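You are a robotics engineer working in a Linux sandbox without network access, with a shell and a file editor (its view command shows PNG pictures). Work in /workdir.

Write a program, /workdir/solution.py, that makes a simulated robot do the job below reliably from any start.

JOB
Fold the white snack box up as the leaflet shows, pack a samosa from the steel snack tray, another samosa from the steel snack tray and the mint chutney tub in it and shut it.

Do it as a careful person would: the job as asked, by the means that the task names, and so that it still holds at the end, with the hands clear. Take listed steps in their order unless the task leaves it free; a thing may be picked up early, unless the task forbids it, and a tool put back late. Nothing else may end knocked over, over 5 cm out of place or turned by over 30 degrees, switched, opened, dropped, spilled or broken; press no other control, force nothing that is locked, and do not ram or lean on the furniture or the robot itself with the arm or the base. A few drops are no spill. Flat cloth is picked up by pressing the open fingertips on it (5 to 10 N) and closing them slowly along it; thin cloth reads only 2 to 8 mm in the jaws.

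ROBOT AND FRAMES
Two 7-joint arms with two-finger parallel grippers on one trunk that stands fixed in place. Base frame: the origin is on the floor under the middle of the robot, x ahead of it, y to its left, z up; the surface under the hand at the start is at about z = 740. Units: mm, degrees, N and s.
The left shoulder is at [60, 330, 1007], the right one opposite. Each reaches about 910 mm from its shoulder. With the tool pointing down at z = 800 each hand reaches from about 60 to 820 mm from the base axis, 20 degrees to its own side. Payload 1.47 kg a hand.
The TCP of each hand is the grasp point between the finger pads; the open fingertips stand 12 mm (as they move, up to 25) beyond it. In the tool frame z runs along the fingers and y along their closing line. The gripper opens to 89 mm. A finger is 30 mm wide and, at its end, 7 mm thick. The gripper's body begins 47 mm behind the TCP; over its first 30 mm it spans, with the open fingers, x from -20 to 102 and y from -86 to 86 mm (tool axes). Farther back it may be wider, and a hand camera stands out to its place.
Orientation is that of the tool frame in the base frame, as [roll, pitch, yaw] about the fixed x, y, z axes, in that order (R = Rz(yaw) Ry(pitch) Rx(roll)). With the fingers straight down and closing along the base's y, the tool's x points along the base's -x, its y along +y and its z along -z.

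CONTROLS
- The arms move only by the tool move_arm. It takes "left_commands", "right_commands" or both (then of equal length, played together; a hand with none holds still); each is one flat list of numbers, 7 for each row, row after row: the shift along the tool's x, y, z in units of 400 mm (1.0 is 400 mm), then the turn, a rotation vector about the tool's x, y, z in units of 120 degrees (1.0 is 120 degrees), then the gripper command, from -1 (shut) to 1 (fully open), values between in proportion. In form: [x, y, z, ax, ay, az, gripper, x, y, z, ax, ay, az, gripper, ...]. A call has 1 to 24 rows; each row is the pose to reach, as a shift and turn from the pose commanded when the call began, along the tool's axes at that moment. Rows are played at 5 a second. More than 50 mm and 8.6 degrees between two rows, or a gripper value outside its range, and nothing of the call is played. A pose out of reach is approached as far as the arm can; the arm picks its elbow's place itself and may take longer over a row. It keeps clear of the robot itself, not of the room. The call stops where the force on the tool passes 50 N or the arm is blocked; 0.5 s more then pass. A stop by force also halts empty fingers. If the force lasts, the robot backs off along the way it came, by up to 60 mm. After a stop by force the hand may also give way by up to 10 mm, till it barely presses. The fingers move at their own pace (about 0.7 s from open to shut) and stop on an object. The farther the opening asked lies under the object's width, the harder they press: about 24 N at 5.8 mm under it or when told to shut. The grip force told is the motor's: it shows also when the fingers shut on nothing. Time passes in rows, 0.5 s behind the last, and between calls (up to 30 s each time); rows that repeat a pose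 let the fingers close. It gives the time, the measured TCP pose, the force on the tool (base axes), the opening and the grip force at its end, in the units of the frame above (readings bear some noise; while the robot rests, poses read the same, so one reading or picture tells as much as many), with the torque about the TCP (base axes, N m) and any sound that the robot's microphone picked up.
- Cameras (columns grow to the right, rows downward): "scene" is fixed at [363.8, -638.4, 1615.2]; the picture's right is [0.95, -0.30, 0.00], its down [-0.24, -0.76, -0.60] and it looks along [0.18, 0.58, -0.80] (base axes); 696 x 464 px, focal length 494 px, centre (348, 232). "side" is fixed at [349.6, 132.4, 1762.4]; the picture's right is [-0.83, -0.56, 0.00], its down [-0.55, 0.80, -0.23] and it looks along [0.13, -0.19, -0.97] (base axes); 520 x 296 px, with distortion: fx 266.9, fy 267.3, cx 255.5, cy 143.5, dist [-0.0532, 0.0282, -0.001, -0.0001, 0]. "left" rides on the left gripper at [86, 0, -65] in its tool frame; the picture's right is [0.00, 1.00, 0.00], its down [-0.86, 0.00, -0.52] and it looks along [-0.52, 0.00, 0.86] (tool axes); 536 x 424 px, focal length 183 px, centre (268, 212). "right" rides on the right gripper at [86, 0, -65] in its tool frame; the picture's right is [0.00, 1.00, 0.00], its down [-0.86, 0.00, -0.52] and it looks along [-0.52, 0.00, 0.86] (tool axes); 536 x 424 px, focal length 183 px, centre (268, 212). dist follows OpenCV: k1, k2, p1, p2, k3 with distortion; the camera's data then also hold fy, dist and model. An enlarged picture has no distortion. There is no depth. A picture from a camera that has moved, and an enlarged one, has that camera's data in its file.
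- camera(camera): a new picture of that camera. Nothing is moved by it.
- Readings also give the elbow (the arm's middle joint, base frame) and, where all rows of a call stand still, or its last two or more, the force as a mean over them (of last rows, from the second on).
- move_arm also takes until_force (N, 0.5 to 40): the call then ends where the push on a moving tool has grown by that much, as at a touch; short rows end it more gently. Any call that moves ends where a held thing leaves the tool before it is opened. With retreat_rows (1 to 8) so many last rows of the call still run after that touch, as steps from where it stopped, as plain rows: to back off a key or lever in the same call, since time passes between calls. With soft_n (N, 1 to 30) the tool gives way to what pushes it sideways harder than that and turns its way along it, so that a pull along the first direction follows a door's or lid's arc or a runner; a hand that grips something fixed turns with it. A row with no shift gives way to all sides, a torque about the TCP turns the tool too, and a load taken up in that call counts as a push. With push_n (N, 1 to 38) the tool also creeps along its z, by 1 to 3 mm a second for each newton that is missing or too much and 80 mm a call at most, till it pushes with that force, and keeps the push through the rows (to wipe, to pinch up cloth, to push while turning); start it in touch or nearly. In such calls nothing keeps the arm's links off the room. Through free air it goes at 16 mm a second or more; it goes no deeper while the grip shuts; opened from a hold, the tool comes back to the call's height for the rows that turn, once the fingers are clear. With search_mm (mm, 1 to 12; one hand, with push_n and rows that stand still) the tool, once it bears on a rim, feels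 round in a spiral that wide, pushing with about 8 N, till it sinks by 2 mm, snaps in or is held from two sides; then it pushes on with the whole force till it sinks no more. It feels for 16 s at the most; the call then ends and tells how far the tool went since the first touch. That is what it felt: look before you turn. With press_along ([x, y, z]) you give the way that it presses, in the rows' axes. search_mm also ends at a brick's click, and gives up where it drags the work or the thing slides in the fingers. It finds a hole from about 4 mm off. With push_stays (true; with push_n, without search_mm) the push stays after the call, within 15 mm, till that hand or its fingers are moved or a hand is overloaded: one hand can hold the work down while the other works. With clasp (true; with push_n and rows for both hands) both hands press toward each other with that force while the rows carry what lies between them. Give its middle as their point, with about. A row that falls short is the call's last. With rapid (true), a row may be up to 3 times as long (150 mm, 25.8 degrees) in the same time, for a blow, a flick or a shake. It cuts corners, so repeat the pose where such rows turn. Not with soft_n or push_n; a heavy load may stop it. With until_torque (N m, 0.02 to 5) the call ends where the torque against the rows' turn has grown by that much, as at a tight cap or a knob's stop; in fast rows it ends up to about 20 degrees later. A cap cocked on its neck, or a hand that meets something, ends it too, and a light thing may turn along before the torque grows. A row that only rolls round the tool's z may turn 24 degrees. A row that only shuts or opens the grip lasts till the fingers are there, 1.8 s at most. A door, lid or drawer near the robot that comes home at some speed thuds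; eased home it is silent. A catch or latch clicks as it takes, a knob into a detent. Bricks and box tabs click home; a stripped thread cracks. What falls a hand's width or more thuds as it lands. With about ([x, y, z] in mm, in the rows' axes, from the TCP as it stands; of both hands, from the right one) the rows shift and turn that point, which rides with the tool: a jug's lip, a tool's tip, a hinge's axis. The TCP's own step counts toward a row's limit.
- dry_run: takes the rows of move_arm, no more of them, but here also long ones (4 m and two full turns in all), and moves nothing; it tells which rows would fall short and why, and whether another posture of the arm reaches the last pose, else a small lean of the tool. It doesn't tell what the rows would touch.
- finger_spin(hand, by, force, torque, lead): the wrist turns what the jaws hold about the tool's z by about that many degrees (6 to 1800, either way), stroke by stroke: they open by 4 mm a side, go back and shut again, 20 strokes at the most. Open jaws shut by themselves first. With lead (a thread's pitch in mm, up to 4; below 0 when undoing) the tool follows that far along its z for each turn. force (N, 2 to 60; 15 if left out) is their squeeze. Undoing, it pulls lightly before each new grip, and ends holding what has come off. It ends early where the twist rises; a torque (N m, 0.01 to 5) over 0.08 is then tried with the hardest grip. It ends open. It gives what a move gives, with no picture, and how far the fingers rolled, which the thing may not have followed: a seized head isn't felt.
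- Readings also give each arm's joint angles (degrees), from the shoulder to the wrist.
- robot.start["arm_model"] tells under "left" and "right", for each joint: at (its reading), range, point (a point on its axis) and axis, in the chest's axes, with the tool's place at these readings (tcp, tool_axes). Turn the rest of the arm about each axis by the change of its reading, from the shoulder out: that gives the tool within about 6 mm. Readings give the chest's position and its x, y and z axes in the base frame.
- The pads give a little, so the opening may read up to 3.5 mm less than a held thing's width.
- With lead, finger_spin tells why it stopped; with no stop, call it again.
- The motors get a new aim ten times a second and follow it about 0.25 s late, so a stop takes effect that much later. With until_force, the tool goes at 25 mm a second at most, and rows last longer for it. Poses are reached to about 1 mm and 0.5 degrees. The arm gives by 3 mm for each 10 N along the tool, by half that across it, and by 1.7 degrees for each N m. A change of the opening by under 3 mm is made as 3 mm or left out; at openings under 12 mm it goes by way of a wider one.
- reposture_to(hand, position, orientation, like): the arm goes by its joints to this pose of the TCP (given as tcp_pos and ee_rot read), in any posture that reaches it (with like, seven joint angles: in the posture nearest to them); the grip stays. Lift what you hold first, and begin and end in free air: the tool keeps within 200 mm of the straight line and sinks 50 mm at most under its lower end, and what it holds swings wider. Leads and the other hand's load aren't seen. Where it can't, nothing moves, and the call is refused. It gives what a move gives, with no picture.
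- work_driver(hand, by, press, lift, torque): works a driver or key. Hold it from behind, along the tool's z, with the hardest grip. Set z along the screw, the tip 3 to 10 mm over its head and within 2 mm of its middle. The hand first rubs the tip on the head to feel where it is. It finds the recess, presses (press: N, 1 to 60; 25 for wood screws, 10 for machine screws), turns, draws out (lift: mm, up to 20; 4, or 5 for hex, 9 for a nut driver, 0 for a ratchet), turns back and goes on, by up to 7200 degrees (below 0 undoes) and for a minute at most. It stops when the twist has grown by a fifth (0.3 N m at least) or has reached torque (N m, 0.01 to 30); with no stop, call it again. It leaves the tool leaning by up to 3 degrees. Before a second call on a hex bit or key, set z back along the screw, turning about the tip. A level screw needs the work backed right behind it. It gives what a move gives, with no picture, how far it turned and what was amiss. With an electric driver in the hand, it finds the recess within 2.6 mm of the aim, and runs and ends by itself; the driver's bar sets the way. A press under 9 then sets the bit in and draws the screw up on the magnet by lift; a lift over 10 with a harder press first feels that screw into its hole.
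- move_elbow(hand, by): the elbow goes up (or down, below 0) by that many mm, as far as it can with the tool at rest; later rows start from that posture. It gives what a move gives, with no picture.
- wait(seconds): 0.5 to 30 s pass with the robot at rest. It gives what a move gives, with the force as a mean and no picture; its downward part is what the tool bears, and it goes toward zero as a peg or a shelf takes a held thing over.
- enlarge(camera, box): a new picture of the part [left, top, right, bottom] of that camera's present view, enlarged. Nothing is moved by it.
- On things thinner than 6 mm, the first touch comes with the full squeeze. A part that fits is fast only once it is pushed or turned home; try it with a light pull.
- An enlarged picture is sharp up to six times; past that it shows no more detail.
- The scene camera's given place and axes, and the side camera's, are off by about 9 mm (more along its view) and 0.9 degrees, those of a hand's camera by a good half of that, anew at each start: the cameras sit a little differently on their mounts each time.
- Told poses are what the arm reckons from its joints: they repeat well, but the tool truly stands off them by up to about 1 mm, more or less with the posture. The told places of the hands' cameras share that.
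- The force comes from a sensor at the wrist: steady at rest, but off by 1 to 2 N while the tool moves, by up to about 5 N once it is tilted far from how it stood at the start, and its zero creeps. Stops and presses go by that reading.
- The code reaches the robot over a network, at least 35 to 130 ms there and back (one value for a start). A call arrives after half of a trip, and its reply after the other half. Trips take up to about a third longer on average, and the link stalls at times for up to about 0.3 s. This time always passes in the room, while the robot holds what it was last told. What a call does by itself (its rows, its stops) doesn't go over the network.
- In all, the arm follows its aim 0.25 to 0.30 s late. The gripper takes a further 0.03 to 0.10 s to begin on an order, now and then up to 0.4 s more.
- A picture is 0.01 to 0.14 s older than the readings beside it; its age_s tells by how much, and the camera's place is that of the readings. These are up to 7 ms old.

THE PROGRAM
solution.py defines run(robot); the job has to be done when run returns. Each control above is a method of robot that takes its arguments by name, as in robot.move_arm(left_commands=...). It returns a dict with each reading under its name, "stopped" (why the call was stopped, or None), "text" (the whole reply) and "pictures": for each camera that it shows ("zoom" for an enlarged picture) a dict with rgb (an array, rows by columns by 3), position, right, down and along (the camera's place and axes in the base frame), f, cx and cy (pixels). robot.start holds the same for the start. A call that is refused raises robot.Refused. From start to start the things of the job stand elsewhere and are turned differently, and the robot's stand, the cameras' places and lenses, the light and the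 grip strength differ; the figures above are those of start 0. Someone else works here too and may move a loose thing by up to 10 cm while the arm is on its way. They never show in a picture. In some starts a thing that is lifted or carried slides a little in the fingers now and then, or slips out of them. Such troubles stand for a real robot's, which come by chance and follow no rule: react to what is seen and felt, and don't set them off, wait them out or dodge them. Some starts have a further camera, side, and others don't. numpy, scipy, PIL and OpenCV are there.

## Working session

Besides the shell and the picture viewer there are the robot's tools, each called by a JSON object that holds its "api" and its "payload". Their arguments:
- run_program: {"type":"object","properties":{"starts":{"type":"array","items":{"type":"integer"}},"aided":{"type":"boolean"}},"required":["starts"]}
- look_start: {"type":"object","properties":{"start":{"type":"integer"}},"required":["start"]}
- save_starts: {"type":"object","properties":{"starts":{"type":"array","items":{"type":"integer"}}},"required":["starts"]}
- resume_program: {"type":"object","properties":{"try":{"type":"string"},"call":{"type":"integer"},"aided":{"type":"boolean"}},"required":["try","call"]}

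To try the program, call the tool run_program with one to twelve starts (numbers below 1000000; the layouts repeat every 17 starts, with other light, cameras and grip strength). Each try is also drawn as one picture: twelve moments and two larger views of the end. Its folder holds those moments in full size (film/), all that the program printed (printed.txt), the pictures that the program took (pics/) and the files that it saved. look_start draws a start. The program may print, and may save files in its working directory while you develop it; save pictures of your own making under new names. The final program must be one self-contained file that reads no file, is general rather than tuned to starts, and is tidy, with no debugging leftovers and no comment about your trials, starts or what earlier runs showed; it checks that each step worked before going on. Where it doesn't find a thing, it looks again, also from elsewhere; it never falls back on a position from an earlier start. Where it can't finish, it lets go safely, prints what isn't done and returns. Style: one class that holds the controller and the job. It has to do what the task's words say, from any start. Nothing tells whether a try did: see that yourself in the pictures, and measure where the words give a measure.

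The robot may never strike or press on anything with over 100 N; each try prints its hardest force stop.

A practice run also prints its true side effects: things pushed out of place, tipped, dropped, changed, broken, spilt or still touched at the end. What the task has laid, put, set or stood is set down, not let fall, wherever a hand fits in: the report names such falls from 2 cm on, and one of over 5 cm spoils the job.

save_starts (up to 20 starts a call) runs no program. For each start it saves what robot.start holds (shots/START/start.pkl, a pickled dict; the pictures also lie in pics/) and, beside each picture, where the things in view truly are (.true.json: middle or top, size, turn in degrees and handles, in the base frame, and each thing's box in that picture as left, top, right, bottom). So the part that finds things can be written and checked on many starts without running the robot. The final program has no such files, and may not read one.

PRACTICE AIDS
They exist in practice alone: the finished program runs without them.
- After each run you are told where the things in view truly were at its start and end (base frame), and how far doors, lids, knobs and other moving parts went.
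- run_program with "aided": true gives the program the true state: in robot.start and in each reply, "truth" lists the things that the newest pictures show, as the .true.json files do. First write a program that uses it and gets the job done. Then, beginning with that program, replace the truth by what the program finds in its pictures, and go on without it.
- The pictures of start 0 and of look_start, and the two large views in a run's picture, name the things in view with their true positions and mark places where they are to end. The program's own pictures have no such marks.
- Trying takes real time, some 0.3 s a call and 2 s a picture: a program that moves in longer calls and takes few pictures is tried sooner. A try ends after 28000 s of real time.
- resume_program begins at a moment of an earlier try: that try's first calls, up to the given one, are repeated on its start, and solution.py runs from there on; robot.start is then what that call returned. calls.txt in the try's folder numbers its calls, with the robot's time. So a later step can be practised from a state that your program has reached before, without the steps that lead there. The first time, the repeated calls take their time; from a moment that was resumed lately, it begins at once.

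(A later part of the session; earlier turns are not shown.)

```bash
cd /workdir; cat src/p3.py; cat dev/mk2.sh; cat dev/g1.py
```

```text
    # ------------------------------------------------------------------ seeing the box

    def prepare(self, hand, picture):
        """A hand camera's picture with the maps that the searches use."""
        rgb = picture['rgb'].astype(np.float32)
        log = np.log(cv2.GaussianBlur(rgb, (0, 0), 0.6) + 12)
        grey = rgb.mean(axis=2)
        black = (grey < 0.3 * np.percentile(grey, 80)).astype(np.uint8)
        hidden = cv2.dilate(cv2.morphologyEx(black, cv2.MORPH_OPEN, np.ones((6, 6))), np.ones((7, 7)))
        view = SimpleNamespace(
            hand=hand, rgb=rgb, log=log, warmth=log[..., 0] - log[..., 2], f=picture['f'],
            centre=vec(picture['cx'], picture['cy']) - 0.5, position=np.array(picture['position'], float),
            axes=np.array([picture['right'], picture['down'], picture['along']], float).T)
        palm = self.measured(hand)[0] + self.measured(hand)[1] @ vec(40, 0, -58)
        hidden[max(int(self.project(view, palm)[1]), 0):] = 1
        hidden[:3], hidden[-3:], hidden[:, :3], hidden[:, -3:] = 1, 1, 1, 1
        view.clear = (1 - hidden).astype(np.float32)
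        return view

    def photograph(self, hand):
        reply = self.note(self.robot.camera(camera=hand))
        return self.prepare(hand, reply['pictures'][hand])

    def eye(self, view, state=None):
        """The camera's place and axes, corrected for its mounting error."""
        error = (self.state if state is None else state)[MOUNT[view.hand]]
        return view.position + view.axes @ error[:3], view.axes @ Rotation.from_rotvec(error[3:], degrees=True).as_matrix()

    def project(self, view, points, state=None):
        position, axes = self.eye(view, state)
        p = (points - position) @ axes
        return np.where(p[..., 2:] > 20, p[..., :2] / np.maximum(p[..., 2:], 20) * view.f + view.centre, -50)

    def frame(self, state=None):
        """The box frame's origin and axes. It is left-handed where the lid lies to the left."""
        x, y, yaw = (self.state if state is None else state)[POSE]
        return vec(x, y, COUNTER), np.column_stack([way(yaw) * self.handedness, way(yaw + 90), UP])

    def placed(self, state):
        """Each panel's rotation and shift from the flat blank to the base frame."""
        origin, axes = self.frame(state)
        rotations, shifts = folded(state)
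        return axes @ rotations, origin + shifts @ axes.T

    def edges_in(self, view, state):
        """The edge samples that this view should show: as a dark cut face, or as an outline."""
        rotations, shifts = self.placed(state)
        own = rotations[EDGES.panel]
        points = np.einsum('nij,nj->ni', own, EDGES.point) + shifts[EDGES.panel]
        normals, faces = np.einsum('nij,nj->ni', own, EDGES.normal), own[:, :, 2]
        eye = self.eye(view, state)[0]
        ranges = np.linalg.norm(points - eye, axis=1)
        rays = (points - eye) / ranges[:, None]
        across = unit(np.cross(np.cross(normals, faces), rays))
        across *= np.sign(np.sum(across * normals, axis=1))[:, None]
        width = -2 * np.sum(normals * rays, axis=1) * view.f / ranges
        dark = EDGES.cut & (width > 1.1)
        toward = np.where(dark, 0, -np.sign(np.sum(faces * rays, axis=1)))[:, None]
        points = points + faces * toward

        def first_card(targets):
            lines = np.einsum('pji,nj->pni', rotations, unit(targets - eye))
            starts = np.einsum('pji,pj->pi', rotations, eye - shifts)[:, None]
            reach = (1 - starts[..., 2]) / (lines[..., 2] + 1e-9)
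            hit = (panel_at(starts + reach[..., None] * lines) == np.arange(len(NAMES))[:, None]) & (reach > 0)
            return np.where(hit, reach, np.inf).min(axis=0)

        aside = across * (1.5 + 2 * ranges / view.f)[:, None]
        beyond, within = first_card(points + aside), first_card(points - aside)
        uv = self.project(view, points, state)
        shown = np.where(dark, np.minimum(beyond, first_card(points)) > ranges - 4, np.isinf(beyond) & (abs(within - ranges) < 15))
        shown &= pixels(view.clear, uv) > 0.99
        normal = unit(self.project(view, points + across, state)[shown] - uv[shown])
        return SimpleNamespace(
            panel=EDGES.panel[shown], flat=(EDGES.point + UP * toward)[shown], point=points[shown], across=across[shown],
            uv=uv[shown], normal=normal, dark=dark[shown], width=width[shown], outline=(np.isinf(beyond) & np.isfinite(within))[shown])

    @staticmethod
    def response(view, edges, offsets):
        """How much the picture looks like each edge, at these offsets (pixels) along its normal."""
        along = edges.normal[:, None, ::-1] * (1, -1)

        def profile(shift):
            uv = edges.uv[:, None] + edges.normal[:, None] * (offsets + shift[:, None])[..., None]
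            return np.mean([pixels(view.log, uv + along * k) for k in (-1.5, 0, 1.5)], axis=0)

        span = np.where(edges.dark, edges.width / 2 + 1.2, 0.9)
        before, middle, after = profile(-span), profile(0 * span), profile(span)
        valley = np.minimum(before, after)[..., 2] - middle[..., 2] + 0.2 * (before + after - 2 * middle)[..., 2]
        step = after - before
        step = np.hypot(step.mean(axis=2), step[..., 0] - step[..., 2])
        return np.where(edges.dark[:, None], valley / 0.2, step / 0.08)

    def search(self, view, span, spin, step):
        """Put the box where its outline best parts white card from the warmer counter; gives that share."""
        edges = self.edges_in(view, self.state)
        keep = np.flatnonzero(edges.outline)
        if len(keep) < 12:
            return 0
        keep = keep[::len(keep) // 150 + 1]
        origin = self.frame()[0]
        probes = np.array([edges.point[keep] + edges.across[keep] * step * k for k in (0.8, -0.8)]) - origin
        warmth = cv2.GaussianBlur(view.warmth, (0, 0), 0.5 + step / 6)
        grid = np.arange(-span, span + 1e-6, step)
        shifts = np.array([(x, y, 0) for x in grid for y in grid])
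        best = (-1, None)
        for angle in np.arange(-spin, spin + 1e-6, step * 0.4):
            uv = self.project(view, origin + (probes @ turn(UP, angle).T)[:, None] + shifts[None, :, None])
            outside, inside = pixels(warmth, uv)
            scores = np.mean(np.tanh((outside - inside) / 0.06) * pixels(view.clear, uv).min(axis=0), axis=1)
            best = max(best, (scores.max(), (*shifts[scores.argmax(), :2], angle)))
        self.state[POSE] += best[1]
        return best[0]

    def search_crease(self, view, name, angles):
        """Set a crease to the angle at which its panels' edges show best; gives their number that show."""
        moving = [i for i, other in enumerate(NAMES) if other == name or PANELS[other][0] == name]
        state, scores = self.state.copy(), []
        for angle in angles:
            state[CREASE[name]] = angle
            edges = self.edges_in(view, state)
            strength = np.tanh(self.response(view, edges, vec(-1, 0, 1)).max(axis=1).clip(0) ** 2)
            scores.append(np.sum((strength - 0.3)[np.isin(edges.panel, moving)]))
        self.state[CREASE[name]] = angles[int(np.argmax(scores))]
        return max(scores)

    def fit(self, views, slack, radii=(5, 2.5, 1.5)):
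        """Fit the state to the edges in the views; slack says how far each entry is thought to be off.

        Gives the share of the expected edge samples that were found, and how unsure each entry remains.
        """
        free, prior = np.flatnonzero(slack), self.state.copy()
        for radius in radii:
            offsets, matches, expected = np.arange(-radius, radius + 0.1, 0.25), [], 0
            for view in views:
                edges = self.edges_in(view, self.state)
                response = self.response(view, edges, offsets)
                peak = np.argmax(response * np.exp(-0.3 * (offsets / radius) ** 2), axis=1)
                found = (response[np.arange(len(peak)), peak] > 0.6) & (peak > 0) & (peak < len(offsets) - 1)
                seen = edges.uv + edges.normal * offsets[peak, None]
                matches.append((view, edges.panel[found], edges.flat[found], edges.normal[found], seen[found]))
                expected += len(peak)

            def misses(values):
                state = prior.copy()
                state[free] = values
                rotations, shifts = self.placed(state)
                out = []
                for view, panel, flat, normal, seen in matches:
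                    points = np.einsum('nij,nj->ni', rotations[panel], flat) + shifts[panel]
                    out.append(np.sum((self.project(view, points, state) - seen) * normal, axis=1) / (0.3 * radius + 0.3))
                return np.concatenate(out + [(values - prior[free]) / slack[free]])

            result = least_squares(misses, self.state[free], loss='cauchy', x_scale=slack[free], max_nfev=12)
            self.state[free] = result.x
        doubt = np.zeros(STATE_SIZE)
        doubt[free] = np.sqrt(np.diag(np.linalg.inv(result.jac.T @ result.jac + np.diag(1e-2 / slack[free] ** 2))))
        return np.sum(abs(result.fun[:-len(free)]) < 1.3) / max(expected, 40), doubt
cd /workdir; cat src/p1.py src/p2.py src/p3.py $(ls src/p4.py src/p5.py 2>/dev/null) "$@" > solution.py; python3 -c "import ast;ast.parse(open('solution.py').read())"

np.set_printoptions(precision=1,suppress=True,linewidth=200)
def run(robot):
    b=Packer(robot); h='left'
    b.reposture('right',vec(330,-450,1000),b.tool_axes(-20))
    b.reposture(h,vec(400,200,1060),b.tool_axes(0,-31))
    T=[t for t in b.note(robot.camera(camera=h))['truth'] if t['name'] in ('samosa','mint chutney tub')]
    print(T)
    def st(tag):
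        r=b.reading; t=[q for q in r.get('truth',[]) if q['name']==it['name']]; t=min(t,key=lambda q:np.linalg.norm(vec(*q['centre'])-c)) if t else None
        print(tag,'w %.1f g %.1f'%(r[h+'_grip_width'],r[h+'_grip_force']),b.felt(h),t and (t['centre'],t['size'],t['yaw'],t['tilt']))
    for it in (T[0],T[-1]):
        c=vec(*it['centre']); R=b.tool_axes(wrap(it['yaw']+90)%180-90)
        b.travel(h,(c+UP*150-R[:,0]*40,R,80)); b.note(robot.camera(camera=h)); b.note(robot.enlarge(camera=h,box=[190,60,350,200]))
        p=vec(c[0],c[1],COUNTER+4+5+tip_length(57)); b.travel(h,(p,R,76)); b.tare(h); b.note(robot.camera(camera=h)); st('at')
        w0=it['size'][1]
        for d in (3,1.5,.5,-.5,-1.5,-2.5):
            b.move(h,[(None,None,w0+d+4)]*2); b.move(h,[(None,None,w0+d)]*3); st(d)
            if b.reading[h+'_grip_force']>4: break
        print(b.move(h,[(p+UP*25,None,None)],step=8)); st('lift'); b.wait(3); st('wait'); b.note(robot.camera(camera=h))
        print(b.move(h,[(p-UP*3,None,None)],step=4,until_force=1.5)); st('down'); print(b.reading['text'][:200])
        b.move(h,[(None,None,76)]*2); st('open'); b.rise(h,120)
```

```bash
cd /workdir; cat dev/lib1.py; echo ------; cat dev/s3.py
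```

```text
import numpy as np, json, time
from scipy.spatial.transform import Rotation as Rot
np.set_printoptions(precision=1,suppress=True,linewidth=200)
def A(*a): return np.array(a,float)
def unit(v): return np.asarray(v,float)/np.linalg.norm(v)
def turn(ax,d): return Rot.from_rotvec(unit(ax)*np.radians(d)).as_matrix()
def cs(d): return np.cos(np.radians(d))
def sn(d): return np.sin(np.radians(d))
def wrap(d): return (d+180)%360-180
def heading(v): return np.degrees(np.arctan2(v[1],v[0]))
UP=A(0,0,1); TABLE=740.
H=('left','right')
SHOULDER={'left':A(60,330,1007),'right':A(60,-330,1007)}
def tip_length(w): return 12+np.sqrt(55**2-(w/2-9)**2)-42.04
from scipy.optimize import least_squares
ARM={'left': {'at': [30.84, -21.34, -18.43, 128.63, -6.97, 71.78, -164.22], 'range': [[-175.0, 175.0], [-116.0, 118.0], [-175.0, 175.0], [-3.0, 181.0], [-175.0, 175.0], [-95.0, 178.0], [-175.0, 175.0]], 'point': [[60.0, 330.0, 0.0], [60.0, 330.0, 0.0], [-31.6, 384.7, 272.9], [16.8, 375.1, 291.0], [355.6, 289.2, 257.4], [355.6, 289.2, 257.4], [428.8, 268.5, 160.4]], 'axis': [[0.0, 0.0, -1.0], [0.5126, 0.8586, 0.0], [0.3125, -0.1865, -0.9314], [0.2335, 0.9655, -0.115], [-0.9144, 0.2583, 0.3118], [0.272, 0.9623, 0.0004], [-0.001, -0.0001, 1.0]], 'slides': [False, False, False, False, False, False, False], 'tcp': [429.0, 268.5, 10.6], 'tool_axes': [[-1.0, 0.0001, -0.001], [0.0001, 1.0, 0.0001], [0.001, 0.0001, -1.0]]}, 'right': {'at': [-58.26, 36.19, 89.62, 106.86, -37.57, 76.3, -138.29], 'range': [[-175.0, 175.0], [-116.0, 118.0], [-175.0, 175.0], [-3.0, 181.0], [-175.0, 175.0], [-95.0, 178.0], [-175.0, 175.0]], 'point': [[60.0, -330.0, 0.0], [60.0, -330.0, 0.0], [151.0, -477.1, 236.5], [195.8, -449.7, 236.3], [486.8, -254.4, 214.6], [486.8, -254.4, 214.6], [543.7, -204.2, 117.5]], 'axis':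 [[0.0, 0.0, 1.0], [0.8504, 0.5261, 0.0], [0.3106, -0.5021, 0.8071], [-0.419, 0.6899, 0.5904], [0.7264, 0.6448, -0.2379], [-0.6643, 0.7475, -0.0024], [0.0008, -0.0025, -1.0]], 'slides': [False, False, False, False, False, False, False], 'tcp': [543.8, -204.6, -32.3], 'tool_axes': [[-1.0, 0.0015, -0.0008], [0.0015, 1.0, -0.0025], [0.0008, -0.0025, -1.0]]}}
class Bot:
    def __init__(s,robot):
        s.r=robot; s.last=robot.start; s.truth={}; s.nshort=0
        s.p={};s.R={};s.w={}
        s.note(robot.start)
        if 'left_tcp_pos' not in s.last: s.note(robot.wait(seconds=0.5))
        for h in H:
            s.sync(h); s.w[h]=s.last[h+'_grip_width']; s.w[h]=0 if s.w[h]<6 else 80 if 80<s.w[h]<85.5 else s.w[h]
        s.locate()
    def note(s,r):
        if 'left_tcp_pos' in r: s.last=r
        for t in r.get('truth') or []:
            s.truth[t['name'].replace('white snack box ','')]=t
        return r
    def pos(s,h): return np.array(s.last[h+'_tcp_pos'],float)
    def rot(s,h): return Rot.from_euler('xyz',s.last[h+'_ee_rot'],degrees=True).as_matrix()
    def force(s,h): return np.array(s.last[h+'_force'],float)
    def sync(s,h): s.p[h]=s.pos(h); s.R[h]=s.rot(h)
    def rows(s,paths,step,rate):
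        n=max(len(v) for v in paths.values())
        cur={h:(s.p[h],s.R[h],s.w[h]) for h in paths}; out={h:[] for h in paths}
        for i in range(n):
            nxt={}
            for h,v in paths.items():
                q=list(v[min(i,len(v)-1)])+[None]*3
                nxt[h]=tuple(cur[h][k] if q[k] is None else q[k] for k in range(3))
            rv={h:Rot.from_matrix(cur[h][1].T@nxt[h][1]).as_rotvec() for h in paths}
            m=max(1,*[int(np.ceil(max(np.linalg.norm(nxt[h][0]-cur[h][0])/step,np.degrees(np.linalg.norm(rv[h]))/rate)-1e-6)) for h in paths])
            for h in paths:
                for f in np.arange(1,m+1)/m:
                    out[h].append((cur[h][0]+(nxt[h][0]-cur[h][0])*f,cur[h][1]@Rot.from_rotvec(rv[h]*f).as_matrix(),cur[h][2]+(nxt[h][2]-cur[h][2])*f))
            cur=nxt
        return out
    def enc(s,h,rows):
        o=[]
        for p,R,w in rows:
            o+=[*(s.R[h].T@(p-s.p[h])/400),*(np.degrees(Rot.from_matrix(s.R[h].T@R).as_rotvec())/120),np.clip(w/44.5-1,-1,1)]
        return [float(x) for x in o]
    def play(s,paths,step=45,rate=8.4,**kw):
        rows=s.rows(paths,step,rate); n=len(next(iter(rows.values())))
        per=int(np.ceil(n/np.ceil(n/24)))
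        for i in range(0,n,per):
            j=min(n,i+per)
            r=s.note(s.r.move_arm(**{h+'_commands':s.enc(h,v[i:j]) for h,v in rows.items()},**kw))
            for h,v in rows.items(): s.p[h],s.R[h],s.w[h]=v[j-1]
            if r['stopped'] or 'push_n' in kw or 'soft_n' in kw:
                for h in rows: s.sync(h)
            for h in rows:
                e=np.linalg.norm(s.pos(h)-s.p[h]); a=np.degrees(Rot.from_matrix(s.rot(h).T@s.R[h]).magnitude())
                if (e>6+0.6*np.linalg.norm(s.force(h)) or a>3.5) and ('short' in r['text'] or e>45):
                    print('SHORT',h,'%.1f mm %.1f deg'%(e,a),s.last[h+'_joint angles'],[l for l in r['text'].split('\n') if 'short' in l or 'reach' in l]); raise SystemExit
            for l in r['text'].split('\n'):
                if 'sound' in l or 'click' in l: print('HEARD',l)
            if r['stopped']:
                if 'left the tool' in r['stopped']:
                    k=i+int(r['stopped'].split('row ')[1].split()[0])-1
                    return s.play({h:v[k:] for h,v in rows.items()},step,rate,**kw)
                if 'until_force' not in kw:
                    print('STOPPED',r['stopped']); s.show(); raise SystemExit
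                return r
        return r
    def locate(s):
        T=s.truth;b=T['white snack box']
        s.c=np.array(b['centre'],float); s.c[2]=TABLE
        ey=A(-sn(b['yaw']),cs(b['yaw']),0); ex=np.cross(ey,UP)
        s.mirror=ex[0]>0
        s.B=np.column_stack([-ex if s.mirror else ex,ey,UP])
        s.F,s.K=('right','left') if ey[1]>0 else H
    def P(s,x,y,z): return s.c+s.B@A(x,y,z)
    def tool(s,at,u,cam,w,lean=0,nod=0):
        """at: lower pad edge of the finger toward heading u (box frame); cam: heading near which the camera lies"""
        a=s.B@A(cs(u),sn(u),0); x=np.cross(a,UP); x*=np.sign(x@s.B@A(cs(cam),sn(cam),0))
        z=-UP
        a,z=a*cs(lean)+z*sn(lean),z*cs(lean)-a*sn(lean)
        x,z=x*cs(nod)+z*sn(nod),z*cs(nod)-x*sn(nod)
        return (s.P(*at)-a*w/2-z*tip_length(w),np.column_stack([x,np.cross(z,x),z]),w)
    def twist(s,h,p,R):
        tilt=Rot.align_vectors([-UP],[R[:,2]])[0].as_matrix()
        return wrap(heading(tilt@R[:,0])-heading(p-SHOULDER[h])),Rot.from_matrix(tilt.T).as_rotvec()
    def route(s,h,goal,height,away=0):
        p0,R0=s.p[h],s.R[h]; p1,R1,w=goal
        a=A(p0[0],p0[1],max(p0[2],TABLE+height)); b=A(p1[0],p1[1],max(p1[2],TABLE+height))
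        t0,v0=s.twist(h,p0,R0); t1,v1=s.twist(h,p1,R1)
        j7=s.last[h+'_joint angles'][6]*(1 if h=='left' else -1)
        t0+=360*round((j7-t0)/360)
        off=A(0,away if h=='left' else -away,0)
        out=[(a,R0,None)]
        def pose(p,f): return (p,Rot.from_rotvec(v0+(v1-v0)*f).as_matrix()@turn(UP,heading(p-SHOULDER[h])+t0+(t1-t0)*f)@np.diag([1.,-1,-1]),w)
        if away: out.append(pose(a+off,0))
        out+=[pose(a+off+(b-a)*f,f) for f in (.25,.5,.75,1)]
        if away: out.append(pose(b,1))
        return out+[goal]
    def free(s,paths):
        rows=s.rows(paths,4000,720)
        r=s.r.dry_run(**{h+'_commands':s.enc(h,v) for h,v in rows.items()})
        if getattr(s,'verbose',0): print('DRY',{k:v for k,v in r.items() if k!='truth'})
        return 'short' not in r['text']
    def fk(s,h,q):
        m=ARM[h]; R=np.eye(3); t=np.zeros(3)
        for p,a,d in zip(np.array(m['point']),m['axis'],q-np.array(m['at'])):
            Q=turn(a,d); t=t+R@(p-Q@p); R=R@Q
        return R@m['tcp']+t+A(0,0,1007),R@np.array(m['tool_axes']).T
    def ik(s,h,p,R):
        sg=-1 if h=='left' else 1; d=np.linalg.norm((p-SHOULDER[h])[:2])
        j2,j4=np.interp(d,[300,660],[-10,50]),np.interp(d,[300,660],[165,75])
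        q0=A(sg*heading(p-SHOULDER[h]),j2,j4,0,180-j2-j4,-sg*s.twist(h,p,R)[0])
        def miss(q):
            pp,RR=s.fk(h,np.insert(q,2,0)); return np.r_[pp-p,Rot.from_matrix(RR.T@R).as_rotvec()*200]
        return np.insert(least_squares(miss,q0,max_nfev=20).x,2,0)
    def hop(s,h,p,R):
        q=s.ik(h,p,R); t=s.last['time']
        r=s.note(s.r.reposture_to(hand=h,position=[float(v) for v in p],orientation=[float(v) for v in Rot.from_matrix(R).as_euler('xyz',degrees=True)],like=[float(v) for v in q]))
        if getattr(s,'verbose',0): print('hop',q,s.last[h+'_joint angles'],'%.1f s'%(s.last['time']-t),s.pos(h)-p,r['stopped'])
        s.p[h],s.R[h]=p,R
    def travel(s,goals,height=130):
        for h,g in goals.items():
            over=A(*g[0][:2],max(g[0][2],TABLE+height))
            ease=[(g[0]+UP*k,g[1],g[2]) for k in (30,15,6,0) if k==0 or g[0][2]+k<over[2]]
            q=np.array(s.last[h+'_joint angles']); dq=s.ik(h,over,g[1])-q
            if abs(q[2])<25 and np.abs(dq).max()<100:
                s.play({h:[(A(*s.p[h][:2],max(s.p[h][2],TABLE+height)),),(over,g[1],g[2])]+ease}); continue
            up=max(height,150)
            if s.p[h][2]<TABLE+up-5: s.play({h:[(A(*s.p[h][:2],TABLE+up),)]})
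            s.hop(h,A(*g[0][:2],max(g[0][2],TABLE+up)),g[1])
            s.play({h:[(None,None,g[2])]+ease})
    def tipat(s,h,u):
        R=s.rot(h); w=s.last[h+'_grip_width']; a=R[:,1]*np.sign(R[:,1]@s.B@A(cs(u),sn(u),0))
        return s.B.T@(s.pos(h)+a*w/2+R[:,2]*tip_length(w)-s.c)
    def show(s,tag='',**us):
        l=s.last
        print(tag,'t%.0f'%l['time'],*[f"| {h[0]} {s.tipat(h,us.get(h,0))} F{s.B.T@s.force(h)} w{l[h+'_grip_width']:.0f}" for h in H],s.ang())
    def ang(s):
        b=s.truth['white snack box']
        def nm(k):
            k=k.replace('left','near' if s.mirror else 'far').replace('right','far' if s.mirror else 'near')
            return {'lid':'lid','lid flap':'flap','wall top':'top','inner wall':'inn','front wall':'front','back wall':'back'}.get(k) or ''.join(x[0] for x in k.split()).upper()
        return '|| '+' '.join(nm(k)+':%.0f'%v['now'] for k,v in sorted(s.truth.items()) if 'now' in v and abs(v['now'])>0.9)+' @%d,%d,%d y%d t%d'%(*b['centre'],b['yaw'],b['tilt'])
    def look(s,*cams):
        for c in cams or ('scene',): s.note(s.r.camera(camera=c))
------
class Job(Bot):
    def park(s,h):
        y=-230 if h==s.F else 210
        return s.tool((0,y,110),0,90*np.sign(y),40)
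    def felt(s,h): return s.B.T@(s.force(h)-s.f0[h])
    def zero(s,h):
        if not hasattr(s,'f0'): s.f0={}
        s.f0[h]=s.force(h)
    def bear(s,h,way,force,give=0.35,most=3,tries=8):
        for i in range(tries):
            miss=force+s.felt(h)@way
            if miss<0.15*force: return True
            s.play({h:[(s.p[h]+s.B@way*np.clip(miss*give,.4,most),)]},step=1.5)
        print('bear failed',s.felt(h)); return False
    def hold(s,h,x,y,u,cam,force=24,w=46):
        at=lambda z: s.tool((x+w/2*cs(u),y+w/2*sn(u),z),u,cam,w)
        s.travel({h:at(4)},height=120); s.zero(h)
        s.play({h:[(None,)]*8},push_n=force,push_stays=True,soft_n=1.5); s.show('hold')
    def rise(s,h,z=100):
        s.play({h:[(A(*s.p[h][:2],TABLE+z),)]}); e=s.pos(h)-s.p[h]
        if np.linalg.norm(e)>1.5: s.sync(h); s.play({h:[(A(*s.p[h][:2],TABLE+z),)]})
    def blade(s,at,u,w=16,nod=0,cam=1):
        d=s.B@A(cs(u),sn(u),0); x=d*cs(nod)-UP*sn(nod); z=-UP*cs(nod)-d*sn(nod)
        return (s.P(*at)-15*x-z*tip_length(w),np.column_stack([cam*x,np.cross(z,cam*x),z]),w)
    def lift(s,h,x,y,u,radius,w=16,nod=12,top=30,cam=1):
        """u: push heading"""
        d=A(cs(u),sn(u),0)
        at=lambda i,z: s.blade((x+i*d[0],y+i*d[1],z),u,w,nod,cam)
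        where=lambda: s.B.T@(s.pos(h)-at(0,0)[0])
        s.travel({h:at(-5,4)},height=120)
        for attempt in range(8):
            s.zero(h)
            s.play({h:[at(-5,-4)]},step=1,until_force=2.5)
            s.play({h:[(None,)]*7},push_n=5,press_along=[float(v) for v in s.R[h].T@s.B@d]); c=s.felt(h)
            i=where()@d; z=where()[2]
            arc=lambda angles: [at(i+radius-(radius-2)*cs(a),z+(radius-2*a/45)*sn(a)) for a in angles]
            s.play({h:arc([0,5,10,15])},step=1.2); e=s.felt(h)
            print('lift',c,'i%.1f z%.1f'%(i,z),e,s.ang())
            if -e@d>1.0: break
            s.play({h:[at(-5,15),at(-5,4)]})
        else: raise SystemExit
        a=top; s.play({h:arc(range(20,top+1,5))},step=2); print(a,s.felt(h),s.ang())
        s.play({h:[at(i+radius*(1-cs(a))-10,radius*sn(a)),at(-4,radius*sn(a)-5),at(-4,10)]},step=8)
        return i
    def side(s,h,sg,y0,y):
        u=90+90*sg
        i=s.lift(h,sg*152,y0,u,56)
        at=lambda x,y,z: s.blade((sg*x,y,z),u)
        s.play({h:[at(154,y0+15,2)]},step=8)
        s.play({h:[at(96-i+.5+56*cs(a),y0+15,56*sn(a)-12) for a in range(15,61,5)]},step=3); print('50',s.felt(h),s.ang())
        s.play({h:[at(110,y,36),at(96,y,33),at(72,y,29),at(63,y,20),at(58,y,12)]},step=7); s.dwell(5); print('side top',s.felt(h),s.ang())
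        s.play({h:[at(63,y,20),at(72,y,29),at(90,y,35),at(125,y,66)]},step=15); print('side free',s.ang())
    def dwell(s,t): s.note(s.r.wait(seconds=t))
    def ear(s,h,sg,sy,yc=50,t=4):
        at=lambda x,y,z=32,w=60: s.tool((sg*x,sy*y,z),90+90*sg,90*sy,w)
        s.travel({h:at(72,124,10)},height=100); s.zero(h)
        s.play({h:[at(38,124,10),at(24,120,10),at(12,112,10)]},step=10); print('ear 45',s.felt(h),s.ang())
        s.play({h:[at(30,135,14),at(35,160,20,50),at(105,158,32,30),at(100,132,w=30)]},step=25)
        s.play({h:[at(106+36*cs(90+e),92+36*sn(90+e),w=np.interp(e,[30,90],[30,42])) for e in range(30,91,15)]+[at(68,80,w=32),at(69,62,w=28),at(73,yc,w=24)]},step=10)
        s.dwell(t); print('ear top',s.felt(h),s.ang())
        s.play({h:[at(68,60,w=29),at(68,80,w=29),at(68,96,40,w=29),at(68,100,70,w=29)]},step=15); print('ear free',s.ang())
    def hook(s,a,top,inn,r,deep=0):
        e=lambda a: A(-cs(a),sn(a)); t=a+top+inn
        return A(-79.6,1)+56.2*e(a)+4.7*e(a+top)+r*e(t)+(1-deep)*e(t-90)
    def front(b,h,i=None):
        if i is None: i=b.lift(h,0,-193.5,90,56,top=55,cam=-1); b.show('lifted')
        at=lambda y,z,nod=0: b.blade((0,y+i,z),90,nod=nod,cam=-1)
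        b.play({h:[at(-198,8)]},step=8)
        b.play({h:[at(*(b.hook(0,k/5,k*.8,53)-A(.5,14))) for k in range(20,61,10)]},step=3); print('60',b.felt(h),b.ang())
        prev=A(0,12,48,39,0,0)
        for q in ((30,12,48,39,0,0),(55,6,35,14,0,0),(90,4,32,12,0,8),(90,14,50,12,2,12),(90,35,48,12,2,12),(90,55,48,12,2,12)):
            b.play({h:[at(*b.hook(*v[:5]),v[5]) for v in [prev+(q-prev)*f for f in (.25,.5,.75,1)]]},step=5); prev=A(*q); print(q,b.felt(h),b.ang())
        b.dwell(3); print(b.felt(h),b.ang())
        b.play({h:[at(-68,72,12),at(-85,80,8),at(-110,85),at(-150,75)]},step=10); b.show('free')
    def roll(b,h,r=32):
        def at(y,z,w,lean=-15): return b.tool((0,y,z),90,180,w,lean)
        def pose(a,top,inn):
            t=a+top+inn; y,z=b.hook(a,top,inn,r)-A(6,1.5)*np.interp(t,[185,200],[1,0])
            lean=np.interp(t,[210,260],[-20,0])
            yo=-79.6-56.2*cs(a)-np.interp(t,[160,195],[18,1.5])
            return at(y,z,40 if t<120 else max(0,(y-yo)/cs(lean)),lean)
        b.travel({h:at(-145,76,40,-20)},height=100); b.zero(h)
        prev=A(50,28,26); b.play({h:[pose(*prev)]},step=6); print('touch',b.felt(h),b.ang())
        for q in ((65,40,38),(80,48,44),(88,54,48),(90,62,50),(90,75,50),(90,88,52),(90,90,65),(90,90,80)):
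            b.play({h:[pose(*(prev+(q-prev)*f)) for f in (.25,.5,.75,1)]},step=4); prev=A(*q); print(q,b.felt(h),b.last[h+'_grip_force'],b.ang())
            if np.linalg.norm(b.felt(h))>25: return
        b.play({h:[at(-77,24,0,0)]*3},step=3); print('pinch',b.felt(h),b.last[h+'_grip_force'],b.last[h+'_grip_width'],b.ang())
        b.play({h:[at(-62,24,30,0)]*2+[at(-62,80,30,0)]},step=10); b.show('free')
```

```bash
cd /workdir; cat dev/s4.py; echo -----; cat dev/e12.py; echo ------; cat dev/e18.py; echo -----; cat dev/e22.py; echo ----; cat dev/e23.py
```

```text
def holdlid(b,h,y=152,nod=20,w=50,force=30):
    at=lambda z: b.tool((w/2,y+15*cs(nod),z+15*sn(nod)),0,-90,w,0,nod)
    b.travel({h:at(4)},height=110); b.zero(h)
    b.play({h:[(None,)]*8},push_n=force,push_stays=True,soft_n=1.5,press_along=[float(v) for v in b.R[h].T@-UP]); b.show('hold')
def crease(b,h,x,y,u,L,cam=1,zend=22):
    d=A(cs(u),sn(u),0)
    i=b.lift(h,x-L*d[0],y-L*d[1],u,L,cam=cam)
    at=lambda s,z: b.blade((x-s*d[0],y-s*d[1],z),u,cam=cam,nod=np.interp(s,[20,50],[0,14]))
    b.play({h:[at(L+2,2)]},step=8)
    b.play({h:[at(-i+.5+L*cs(a),L*sn(a)-12) for a in range(15,61,5)]},step=3); print('60',b.felt(h),b.ang())
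    b.play({h:[at(14,L*.64),at(0,L*.6),at(-22,L*.52),at(-33,22),at(-33,zend)]},step=7); print('over',b.felt(h),b.ang())
    b.dwell(4)
    b.play({h:[at(-33,22),at(-22,L*.52),at(-6,L*.62),at(29,L+10)]},step=15); print('free',b.ang())
def swing(b,pose,piv,frm,to,a):
    Q=turn(np.cross(b.B@A(*frm),b.B@A(*to)),a); c=b.P(*piv)
    return (c+Q@(pose[0]-c),Q@pose[1],pose[2])
def back(b,h):
    def grip(up,w):
        p=b.tool((-92.5+w/2,225,1+up),0,90,w,0,35)
        return swing(b,p,(-92.5,0,1),(0,0,1),(1,0,0),5)
    b.travel({h:grip(66,36)},height=110); b.play({h:[grip(22,36)]},step=15); b.zero(h)
    b.play({h:[grip(22,0)]}); print('grip',b.felt(h),b.last[h+'_grip_width'],b.last[h+'_grip_force'],b.ang())
    up=lambda a,u=22,w=0: swing(b,grip(u,w),(0,79.6,1),(0,1,0),(0,0,1),a)
    for a in (15,25,35,45,55,65):
        b.play({h:[up(a-5),up(a)]},step=10); print(a,b.felt(h),b.ang())
    b.dwell(2)
    b.play({h:[up(a) for a in (55,45,35,28,22)]},step=12); print('down',b.felt(h),b.ang())
    b.play({h:[up(22,22,36)]}); b.play({h:[up(22,75,36)]},step=20); b.show('free')
def pusher(b,a):
    bk=min(a,90); r=np.interp(a,[90,180],[127,121]); e=lambda a: A(cs(a),sn(a))
    lean=np.interp(a,[168,180],[30,10]); over=24*np.maximum(0,sn(60-a))
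    y,z=A(79.6,1)+56*e(bk)+r*e(a)+e(a-90)
    if a<60: y,z=A(79.6,1)+208*e(a)-24*e(60); z=max(z,18)
    return b.blade((0,y,z),-90,nod=-lean,cam=-1)
def upright(b,h):
    b.travel({h:b.blade((0,305,18),-90,nod=-30,cam=-1)},height=190); b.zero(h)
    for aa in (range(10,26,5),range(30,46,5),range(50,71,5),range(75,91,5)):
        b.play({h:[pusher(b,a) for a in aa]},step=12); print(aa,b.felt(h),b.ang())
    b.dwell(3)
    b.play({h:[pusher(b,a) for a in range(85,9,-5)]},step=20); b.show('free')
def shut(b,h,g):
    b.zero(h)
    b.play({h:[pusher(b,a) for a in range(15,131,5)]},step=16); print(130,b.felt(h),b.ang())
    for a in (140,150,160,168):
        b.play({h:[pusher(b,a-5),pusher(b,a)]},step=8); print(a,b.felt(h),b.ang())
        if np.linalg.norm(b.felt(h))>7: return
    b.play({g:[b.blade((0,-85,70),90,40,-18,-1),b.blade((0,-170,90),90,40,-18,-1)]})
    b.play({h:[pusher(b,a) for a in (172,176,180)]},step=8); print(a,b.felt(h),b.ang())
    if b.truth['lid']['now']<70: return
    for f in (5,10,18):
        b.play({h:[(None,)]*6},push_n=f,push_stays=True); print(f,b.felt(h),b.tipat(h,0),b.ang())
    b.dwell(3); b.play({h:[pusher(b,a) for a in range(175,100,-5)]},step=10); b.show('free')
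-----
def run(robot):
    b=Job(robot); F,K=b.F,b.K
    b.travel({K:b.park(K)})
    b.hold(F,0,-55,0,-90); b.look(F,'scene'); b.locate()
    for sg in (1,-1):
        b.side(K,sg,5,50); b.look(K); b.locate()
    for sg in (-1,1):
        b.ear(K,sg,1); b.look(K,'scene')
    b.rise(K,130); b.rise(F,130); b.travel({F:b.park(F)}); b.look('scene'); b.locate()
    b.hold(K,0,55,0,90)
    for sg in (-1,1):
        b.ear(F,sg,-1); b.look(F,'scene')
    b.locate()
    b.lift(F,0,-193.5,90,56,top=60); b.look(F,'scene'); b.locate(); b.show('lifted')
    b.roll(F); b.look(F,K,'scene')
------
def run(robot):
    b=Job(robot); F,K=b.F,b.K; h=F
    b.w[F]=0
    b.play({K:[(None,)]*4},push_n=24,push_stays=True); b.look('scene'); b.show('go')
    def at(x,z,w,nod): return b.tool((x,-77.3+w/2,z),90,180,w,0,-nod)
    st=lambda t: print(t,b.felt(h),b.tipat(h,90),b.last[h+'_grip_force'],b.last[h+'_grip_width'],b.ang())
    b.zero(h)
    b.play({h:[at(0,24,12,0)]*3}); st('open')
    b.play({h:[at(0,30,12,42)]}); st('nod'); b.zero(h)
    down=[float(v) for v in b.R[h].T@-UP]
    b.play({h:[at(0,12,12,42)]},step=2,until_force=4); st('touch')
    for f in (8,16,24,30):
        b.play({h:[(None,)]*6},push_n=f,push_stays=True,press_along=down); st(f)
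    b.look(K,'scene')
    b.play({h:[(None,None,0)]*5},push_n=30,push_stays=True,press_along=down); st('pinch')
    b.play({h:[(None,None,0)]*5},push_n=36,push_stays=True,press_along=down); st('pinch')
    b.play({h:[(b.p[h]+A(0,0,10),None,30)]*3}); b.rise(h,110); b.show('free'); b.look(F,K,'scene')
-----
def run(robot):
    b=Job(robot); F,K=b.F,b.K
    b.rise(K,120); b.travel({K:b.tool((0,300,110),0,90,40)}); b.look(K,'scene'); b.locate()
    holdlid(b,F); b.look(K); b.locate()
    crease(b,K,0,287,-90,50,-1); b.look(K); b.locate()
    crease(b,K,-92.5,250,0,49.5,zend=14); b.look(K); b.locate()
    crease(b,K,92.5,250,180,49.5,zend=14); b.look(K,F,'scene'); b.locate()
    b.rise(K,120); b.travel({K:b.tool((0,340,110),0,90,40)}); b.rise(F,130); b.look(K,'scene'); b.locate()
    b.hold(F,0,-45,0,-90,force=15); b.look(K,'scene'); b.locate()
    back(b,K); b.look(K,'scene'); b.locate(); upright(b,K); b.look(K,'scene'); b.locate()
    b.rise(F,130); b.look(F); b.locate(); b.travel({F:b.blade((0,-71.5,61.5),90,40,-18,-1)},height=120)
    shut(b,K,F); b.look(K,F,'scene'); b.dwell(10); b.look('scene'); b.show('end')
----
def run(robot):
    b=Job(robot); F,K=b.F,b.K
    b.play({F:[(None,)]*4},push_n=28,push_stays=True,press_along=[float(v) for v in b.R[F].T@-UP]); b.look(K,'scene'); b.locate()
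    crease(b,K,92.5,250,180,49.5,zend=14); b.look(K,F,'scene'); b.locate()
    b.rise(K,120); b.travel({K:b.tool((0,340,110),0,90,40)}); b.rise(F,130); b.look(K,'scene'); b.locate()
    b.hold(F,0,-45,0,-90,force=15); b.look(K,'scene'); b.locate()
    back(b,K); b.look(K,'scene'); b.locate(); upright(b,K); b.look(K,'scene'); b.locate()
    b.rise(F,130); b.look(F); b.locate(); b.travel({F:b.blade((0,-71.5,61.5),90,40,-18,-1)},height=120)
    shut(b,K,F); b.look(K,F,'scene'); b.dwell(10); b.look('scene'); b.show('end')
```

```bash
cd /workdir; python3 - <<'E'
s=open('runs/047_start8/solution.py').read()
i=s.index('def front')
print(s[i:])
E
cat dev/e24.py dev/e25.py dev/e21.py
```

```text
def front(b,h):
        i=b.lift(h,0,-193.5,90,56,top=60,cam=-1); b.show('lifted')
        at=lambda y,z: b.blade((0,y+i,z),90,cam=-1)
        b.play({h:[at(-198,8)]},step=8)
        b.play({h:[at(*(b.hook(0,k,53)-A(.5,14))) for k in range(25,76,10)]},step=3); print('75',b.felt(h),b.ang())
        prev=A(0,75)
        for q in ((5,90),(40,92),(78,92)):
            b.play({h:[at(*b.hook(*(prev+(q-prev)*f),39)) for f in (.25,.5,.75,1)]},step=5); prev=A(*q); print(q,b.felt(h),b.ang())
        b.dwell(3)
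        b.play({h:[at(-75,80),at(-110,85),at(-150,75)]},step=10); b.show('free')
    def roll(b,h,r=32):
        def at(y,z,w,lean=-15): return b.tool((0,y,z),90,180,w,lean)
        def pose(a,k):
            t=a+k; y,z=b.hook(a,k,r)-A(6,1.5)*np.interp(t,[185,200],[1,0])
            lean=np.interp(t,[210,260],[-20,0])
            yo=-79.6-56.2*cs(a)-np.interp(t,[160,195],[18,1.5])
            return at(y,z,40 if t<120 else max(0,(y-yo)/cs(lean)),lean)
        b.travel({h:at(-160,74,40,-20)},height=100); b.zero(h)
        prev=A(44,51); b.play({h:[pose(*prev)]},step=6); print('touch',b.felt(h),b.ang())
        for q in ((60,75),(75,92),(85,100),(90,110),(90,125),(90,140),(90,155),(90,170)):
            b.play({h:[pose(*(prev+(q-prev)*f)) for f in (.25,.5,.75,1)]},step=4); prev=A(*q); print(q,b.felt(h),b.last[h+'_grip_force'],b.ang())
            if np.linalg.norm(b.felt(h))>25: return
        b.play({h:[at(-77,24,0,0)]*3},step=3); print('pinch',b.felt(h),b.last[h+'_grip_force'],b.last[h+'_grip_width'],b.ang())
        b.play({h:[at(-62,24,30,0)]*2+[at(-62,80,30,0)]},step=10); b.show('free')
def run(robot):
    b=Job(robot); F,K=b.F,b.K
    b.play({K:[(None,)]*4},push_n=24,push_stays=True); b.look(F,'scene'); b.locate()
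    b.front(F); b.look(F,'scene'); b.locate()
    b.roll(F); b.look(F,K,'scene')

def fine(b):
    return ' '.join('%s %.1f'%(k,b.truth[k]['now']) for k in ('back wall','lid','lid flap','left lid wing','right lid wing') if k in b.truth)
def run(robot):
    b=Job(robot); F,K=b.F,b.K
    b.look(K,F,'scene'); b.locate(); b.zero(K)
    for a in (172,174,176,178,180):
        b.play({K:[pusher(b,a-1),pusher(b,a)]},step=4); b.dwell(1); print('push',a,b.felt(K),fine(b))
        b.play({K:[pusher(b,k) for k in range(a-1,166,-1)]},step=6); b.dwell(2); print('  off',b.felt(K),fine(b))
    b.play({K:[pusher(b,a) for a in range(165,120,-5)]},step=10)
    for i in range(3):
        b.dwell(20); b.look('scene'); print(fine(b))
def frame(head,nod=0):
    x=A(cs(head),sn(head),0); z=-UP
    x,z=x*cs(nod)+z*sn(nod),z*cs(nod)-x*sn(nod)
    return np.column_stack([x,np.cross(z,x),z])
def run(robot):
    b=Job(robot); F,K=b.F,b.K
    for h,y in (('left',200),('right',-250)):
        b.hop(h,A(400,y,1060),frame(0,-31))
    b.look('left','right'); b.locate()
    pts={F:b.P(0,-120,190),K:b.P(0,180,190)}
    for h in H:
        v=pts[h]-SHOULDER[h]; d=np.linalg.norm(v[:2])
        if d>690: pts[h][:2]-=v[:2]/d*(d-690)
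    rad={h:heading(pts[h]-SHOULDER[h]) for h in H}
    for tw in (0,90,-90):
        b.play({h:[(pts[h],frame(rad[h]+tw/2),89),(pts[h],frame(rad[h]+tw),89)] if tw>=0 else [(pts[h],frame(rad[h]),89),(pts[h],frame(rad[h]+tw),89)] for h in H}); b.look('left','right')
    print(b.last['time'],b.last['left_joint angles'],b.last['right_joint angles'])
    print({k:(v['centre'],v.get('yaw')) for k,v in b.truth.items() if k in ('snack box leaflet','steel snack tray')})
def run(robot):
    b=Job(robot); F,K=b.F,b.K; h=F
    def st(t,r): print(t,b.pos(h),b.p[h],b.force(h),'|',r['text'].split('\n')[0][:300])
    st('go',b.last)
    st('null',b.play({h:[(None,)]*3}))
    st('up10',b.play({h:[(b.p[h]+UP*10,)]},step=3))
    st('up10',b.play({h:[(b.p[h]+UP*10,)]},step=3))
    st('up20',b.play({h:[(b.p[h]+UP*20,)]},step=5))
    b.sync(h)
    dn=[float(v) for v in b.R[h].T@-UP]
    st('push',b.play({h:[(None,)]*12},push_n=25,press_along=dn))
    st('wait',b.note(robot.wait(seconds=2)))
    st('up10',b.play({h:[(b.p[h]+UP*10,)]},step=3))
    st('up10',b.play({h:[(b.p[h]+UP*10,)]},step=3))
    b.sync(h)
    st('stay',b.play({h:[(None,)]*12},push_n=25,press_along=dn,push_stays=True))
    st('wait',b.note(robot.wait(seconds=2)))
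    st('up10',b.play({h:[(b.p[h]+UP*10,)]},step=3))
    st('up10',b.play({h:[(b.p[h]+UP*10,)]},step=3))
    b.sync(h)
    st('stay',b.play({h:[(None,)]*12},push_n=15,press_along=dn,push_stays=True))
    st('stay',b.play({h:[(None,)]*8},push_n=25,press_along=dn,push_stays=True))
    st('up10',b.play({h:[(b.p[h]+UP*10,)]},step=3))
    st('up10',b.play({h:[(b.p[h]+UP*10,)]},step=3))
    print(b.ang())
```

```bash
cd /workdir; ls runs/067_start3 runs/067_start3/pics; ls v | tail -30; cat tile.py; cat dev/off.py; cat dev/t2.py; cat shots/0/pics/*scene*.true.json | head -c 3500
```

```text
runs/067_start3:
calls.txt
film
film.png
pics
printed.txt
solution.py

runs/067_start3/pics:
000_left.json
000_left.png
000_right.json
000_right.png
000_scene.json
000_scene.png
000_side.json
000_side.png
004_left.json
004_left.png
006_left.json
006_left.png
007_zoom.json
007_zoom.png
010_left.json
010_left.png
029_left.json
029_left.png
035_left.json
035_left.png
036_zoom.json
036_zoom.png
038_left.json
038_left.png
057_left.json
057_left.png
a.png
b.png
scenes0.png
scenes1.png
scenes2.png
top0.png
top1.png
import sys,cv2,numpy as np
out=sys.argv[1]; n=int(sys.argv[2]); f=sys.argv[3:]
ims=[cv2.imread(i) for i in f]
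h=max(i.shape[0] for i in ims); w=max(i.shape[1] for i in ims)
o=[]
for i,name in zip(ims,f):
    c=np.zeros((h,w,3),np.uint8); c[:i.shape[0],:i.shape[1]]=i
    cv2.putText(c,name.split('/')[-1][:-4],(3,14),0,0.5,(0,255,255),1); o.append(c)
while len(o)%n: o.append(o[0]*0)
im=np.vstack([np.hstack(o[k:k+n]) for k in range(0,len(o),n)])
cv2.imwrite(out,im)
import sys,json,glob,time,cv2,numpy as np
np.set_printoptions(precision=2,suppress=True,linewidth=200)
src=open('/workdir/src/p1.py').read()+'class Packer:\n'+open('/workdir/src/p3.py').read()
exec(src)
def load(f):
    c=json.load(open(f[:-4]+'.json')); c['rgb']=cv2.imread(f)[...,::-1].copy(); return c
class Off(Packer):
    def __init__(s): s.state=np.zeros(STATE_SIZE); s.handedness=1
    def measured(s,h): return s.tcp
    def view(s,f):
        c=load(f); h='left' if 'left' in f.split('/')[-1] else 'right'
        y=np.array(c['right']); x=-0.856*np.array(c['down'])-0.517*np.array(c['along']); R=np.column_stack([x,y,np.cross(x,y)])
        s.tcp=(np.array(c['position'])-R@[86,0,-65],R)
        return s.prepare(h,c)
    def draw(s,v,k=2):
        im=cv2.resize(v.rgb[...,::-1].astype(np.uint8),None,fx=k,fy=k,interpolation=cv2.INTER_CUBIC)
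        im[cv2.resize(v.clear,None,fx=k,fy=k)<.5]//=2
        e=s.edges_in(v,s.state); r=s.response(v,e,vec(-.75,0,.75)).max(axis=1)
        for p,d,q in zip(e.uv,e.dark,r):
            cv2.circle(im,tuple(int(x) for x in np.round(((p+.5)*k-.5)*8)),10,((255,0,0) if d else (0,160,0)) if q>.6 else (0,0,255),-1,cv2.LINE_AA,3)
        return im
from off import *
import collections
TR={0:(499,-129,202),5:(509,-240,-20),6:(595,-82,186),7:(461,-237,173)}
acc=collections.defaultdict(list)
for st in TR:
    b=Off(); V=[b.view(f) for f in sorted(glob.glob(f'/workdir/runs/066_start{st}/pics/0*.png')) if '/000' not in f]
    b.state[POSE]=TR[st]
    sl=np.zeros(STATE_SIZE); sl[POSE]=2,2,1
    sl[MOUNT['right']]=sl[MOUNT['left']]=5,5,8,.6,.6,.6
    q,d=b.fit(V,sl,(12,8,5,2.5,1.5))
    for v in V[2:]:
        keep=b.state.copy(); sl=np.zeros(STATE_SIZE); sl[POSE]=5,5,2
        q,d=b.fit([v],sl)
        e=b.edges_in(v,b.state); off=np.arange(-3,3.1,.25); r=b.response(v,e,off); pk=r.argmax(1); ok=(r.max(1)>.8)&(pk>0)&(pk<len(off)-1)
        idx=[np.flatnonzero((abs(EDGES.point[:,:2]-f[:2]).max(1)<1e-6))[0] for f in e.flat]
        o,B=b.frame(); n=EDGES.normal[idx]@B.T
        sc=np.sum((b.project(v,e.point+n)-e.uv)*e.normal,1)
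        for f,p,m,k,s,dk in zip(e.flat,e.panel,off[pk]/sc,ok,sc,e.dark):
            if k and s>.45: acc[(NAMES[p].replace('near ','').replace('far ',''),int(round(abs(f[0])/12)*12),int(round(f[1]/12)*12))].append(m)
        b.state=keep
last=None
for k in sorted(acc,key=lambda k:(k[0],k[2],k[1])):
    if len(acc[k])<6: continue
    if k[0]!=last: print('\n',k[0],end=': '); last=k[0]
    print('(%d,%d)%+.1f'%(k[1],k[2],np.median(acc[k])),end=' ')
{"time_s": 0.0, "things": [{"name": "white snack box", "centre": [499.0, -129.0, 741.0], "size": [192.0, 159.0, 2.0], "yaw": -158.0, "tilt": 0, "foot_top_z": [740.0, 742.0], "box": [272, 243, 395, 347]}, {"name": "samosa", "centre": [565.0, 157.0, 756.0], "size": [63.0, 56.0, 21.0], "yaw": 92.0, "tilt": 1, "foot_top_z": [744.0, 767.0], "box": [327, 168, 342, 191]}, {"name": "white snack box inside", "top": [499.0, -130.0, 742.0], "size": [166.0, 126.0], "yaw": -158.0}, {"name": "samosa", "centre": [617.0, 91.0, 756.0], "size": [63.0, 57.0, 21.0], "yaw": 42.0, "tilt": 1, "foot_top_z": [744.0, 767.0], "box": [345, 189, 373, 211]}, {"name": "mint chutney tub", "centre": [520.0, 233.0, 757.0], "size": [51.0, 51.0, 24.0], "yaw": 34.0, "tilt": 1, "foot_top_z": [745.0, 769.0]}, {"name": "white snack box right side", "centre": [384.0, -175.0, 741.0], "moves": "turns", "axis": [-0.37, 0.93, 0.0], "pivot": [410.0, -165.0, 741.0], "now": 0.0, "shut_open": [90.0, 0.0], "box": [250, 291, 318, 364]}, {"name": "white snack box right back ear", "centre": [424.0, -274.0, 741.0], "handles": [[436.0, -293.0, 741.0]], "moves": "turns", "axis": [-0.93, -0.37, 0.0], "pivot": [412.0, -247.0, 741.0], "now": -0.0, "shut_open": [90.0, 0.0], "box": [295, 347, 337, 385]}, {"name": "white snack box back wall", "centre": [539.0, -229.0, 741.0], "moves": "turns",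 "axis": [-0.93, -0.37, 0.0], "pivot": [529.0, -203.0, 741.0], "now": -0.0, "shut_open": [90.0, 0.0], "box": [319, 292, 414, 369]}, {"name": "white snack box right front ear", "centre": [345.0, -76.0, 741.0], "handles": [[340.0, -53.0, 741.0]], "moves": "turns", "axis": [0.93, 0.37, 0.0], "pivot": [355.0, -104.0, 741.0], "now": 0.0, "shut_open": [90.0, 0.0], "box": [239, 272, 272, 305]}, {"name": "white snack box front wall", "centre": [459.0, -29.0, 741.0], "moves": "turns", "axis": [0.93, 0.37, 0.0], "pivot": [469.0, -55.0, 741.0], "now": 0.0, "shut_open": [90.0, 0.0], "box": [257, 227, 346, 290]}, {"name": "white snack box wall top", "centre": [448.0, -1.0, 741.0], "moves": "turns", "axis": [0.93, 0.37, 0.0], "pivot": [449.0, -3.0, 741.0], "now": 0.0, "shut_open": [90.0, 0.0], "box": [258, 226, 330, 271]}, {"name": "white snack box inner wall", "centre": [437.0, 27.0, 741.0], "handles": [[429.0, 45.0, 741.0]], "moves": "turns", "axis": [0.93, 0.37, 0.0], "pivot": [447.0, 1.0, 741.0], "now": 0.0, "shut_open": [90.0, 0.0], "box": [245, 213, 328, 270]}, {"name": "white snack box left side", "centre": [614.0, -83.0, 741.0], "moves": "turns", "axis": [0.37, -0.93, 0.0], "pivot": [588.0, -94.0, 741.0], "now": -0.2, "shut_open": [90.0, 0.0], "box": [347, 231, 414, 291]}, {"name": "white snack box right lid wing", "centre": [473.0, -372.0, 741.0], "handles": [[460.0, -392.0, 741.0]], "moves": "turns", "axis": [-0.37, 0.93, 0.0], "pivot": [492.0, -360.0, 741.0], "now": 0.0, "shut_open": [90.0, 0.0], "box": [334, 370, 392, 443]}, {"name": "white snack box lid", "centre": [577.0, -326.0, 741.0], "moves": "turns", "axis": [-0.93, -0.37, 0.0], "pivot": [549.0, -255.0, 741.0], "now": -0.0, "shut_open": [90.0, 0.0], "box": [339, 312, 470, 435]}, {"name": "steel snack tray", "centre":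 [571.0, 159.0, 747.0], "size": [120.0, 280.0, 12.0], "yaw": 34.0, "tilt": 1, "foot_top_z": [740.0, 754.0], "box": [311, 149, 389, 225]}]}
```

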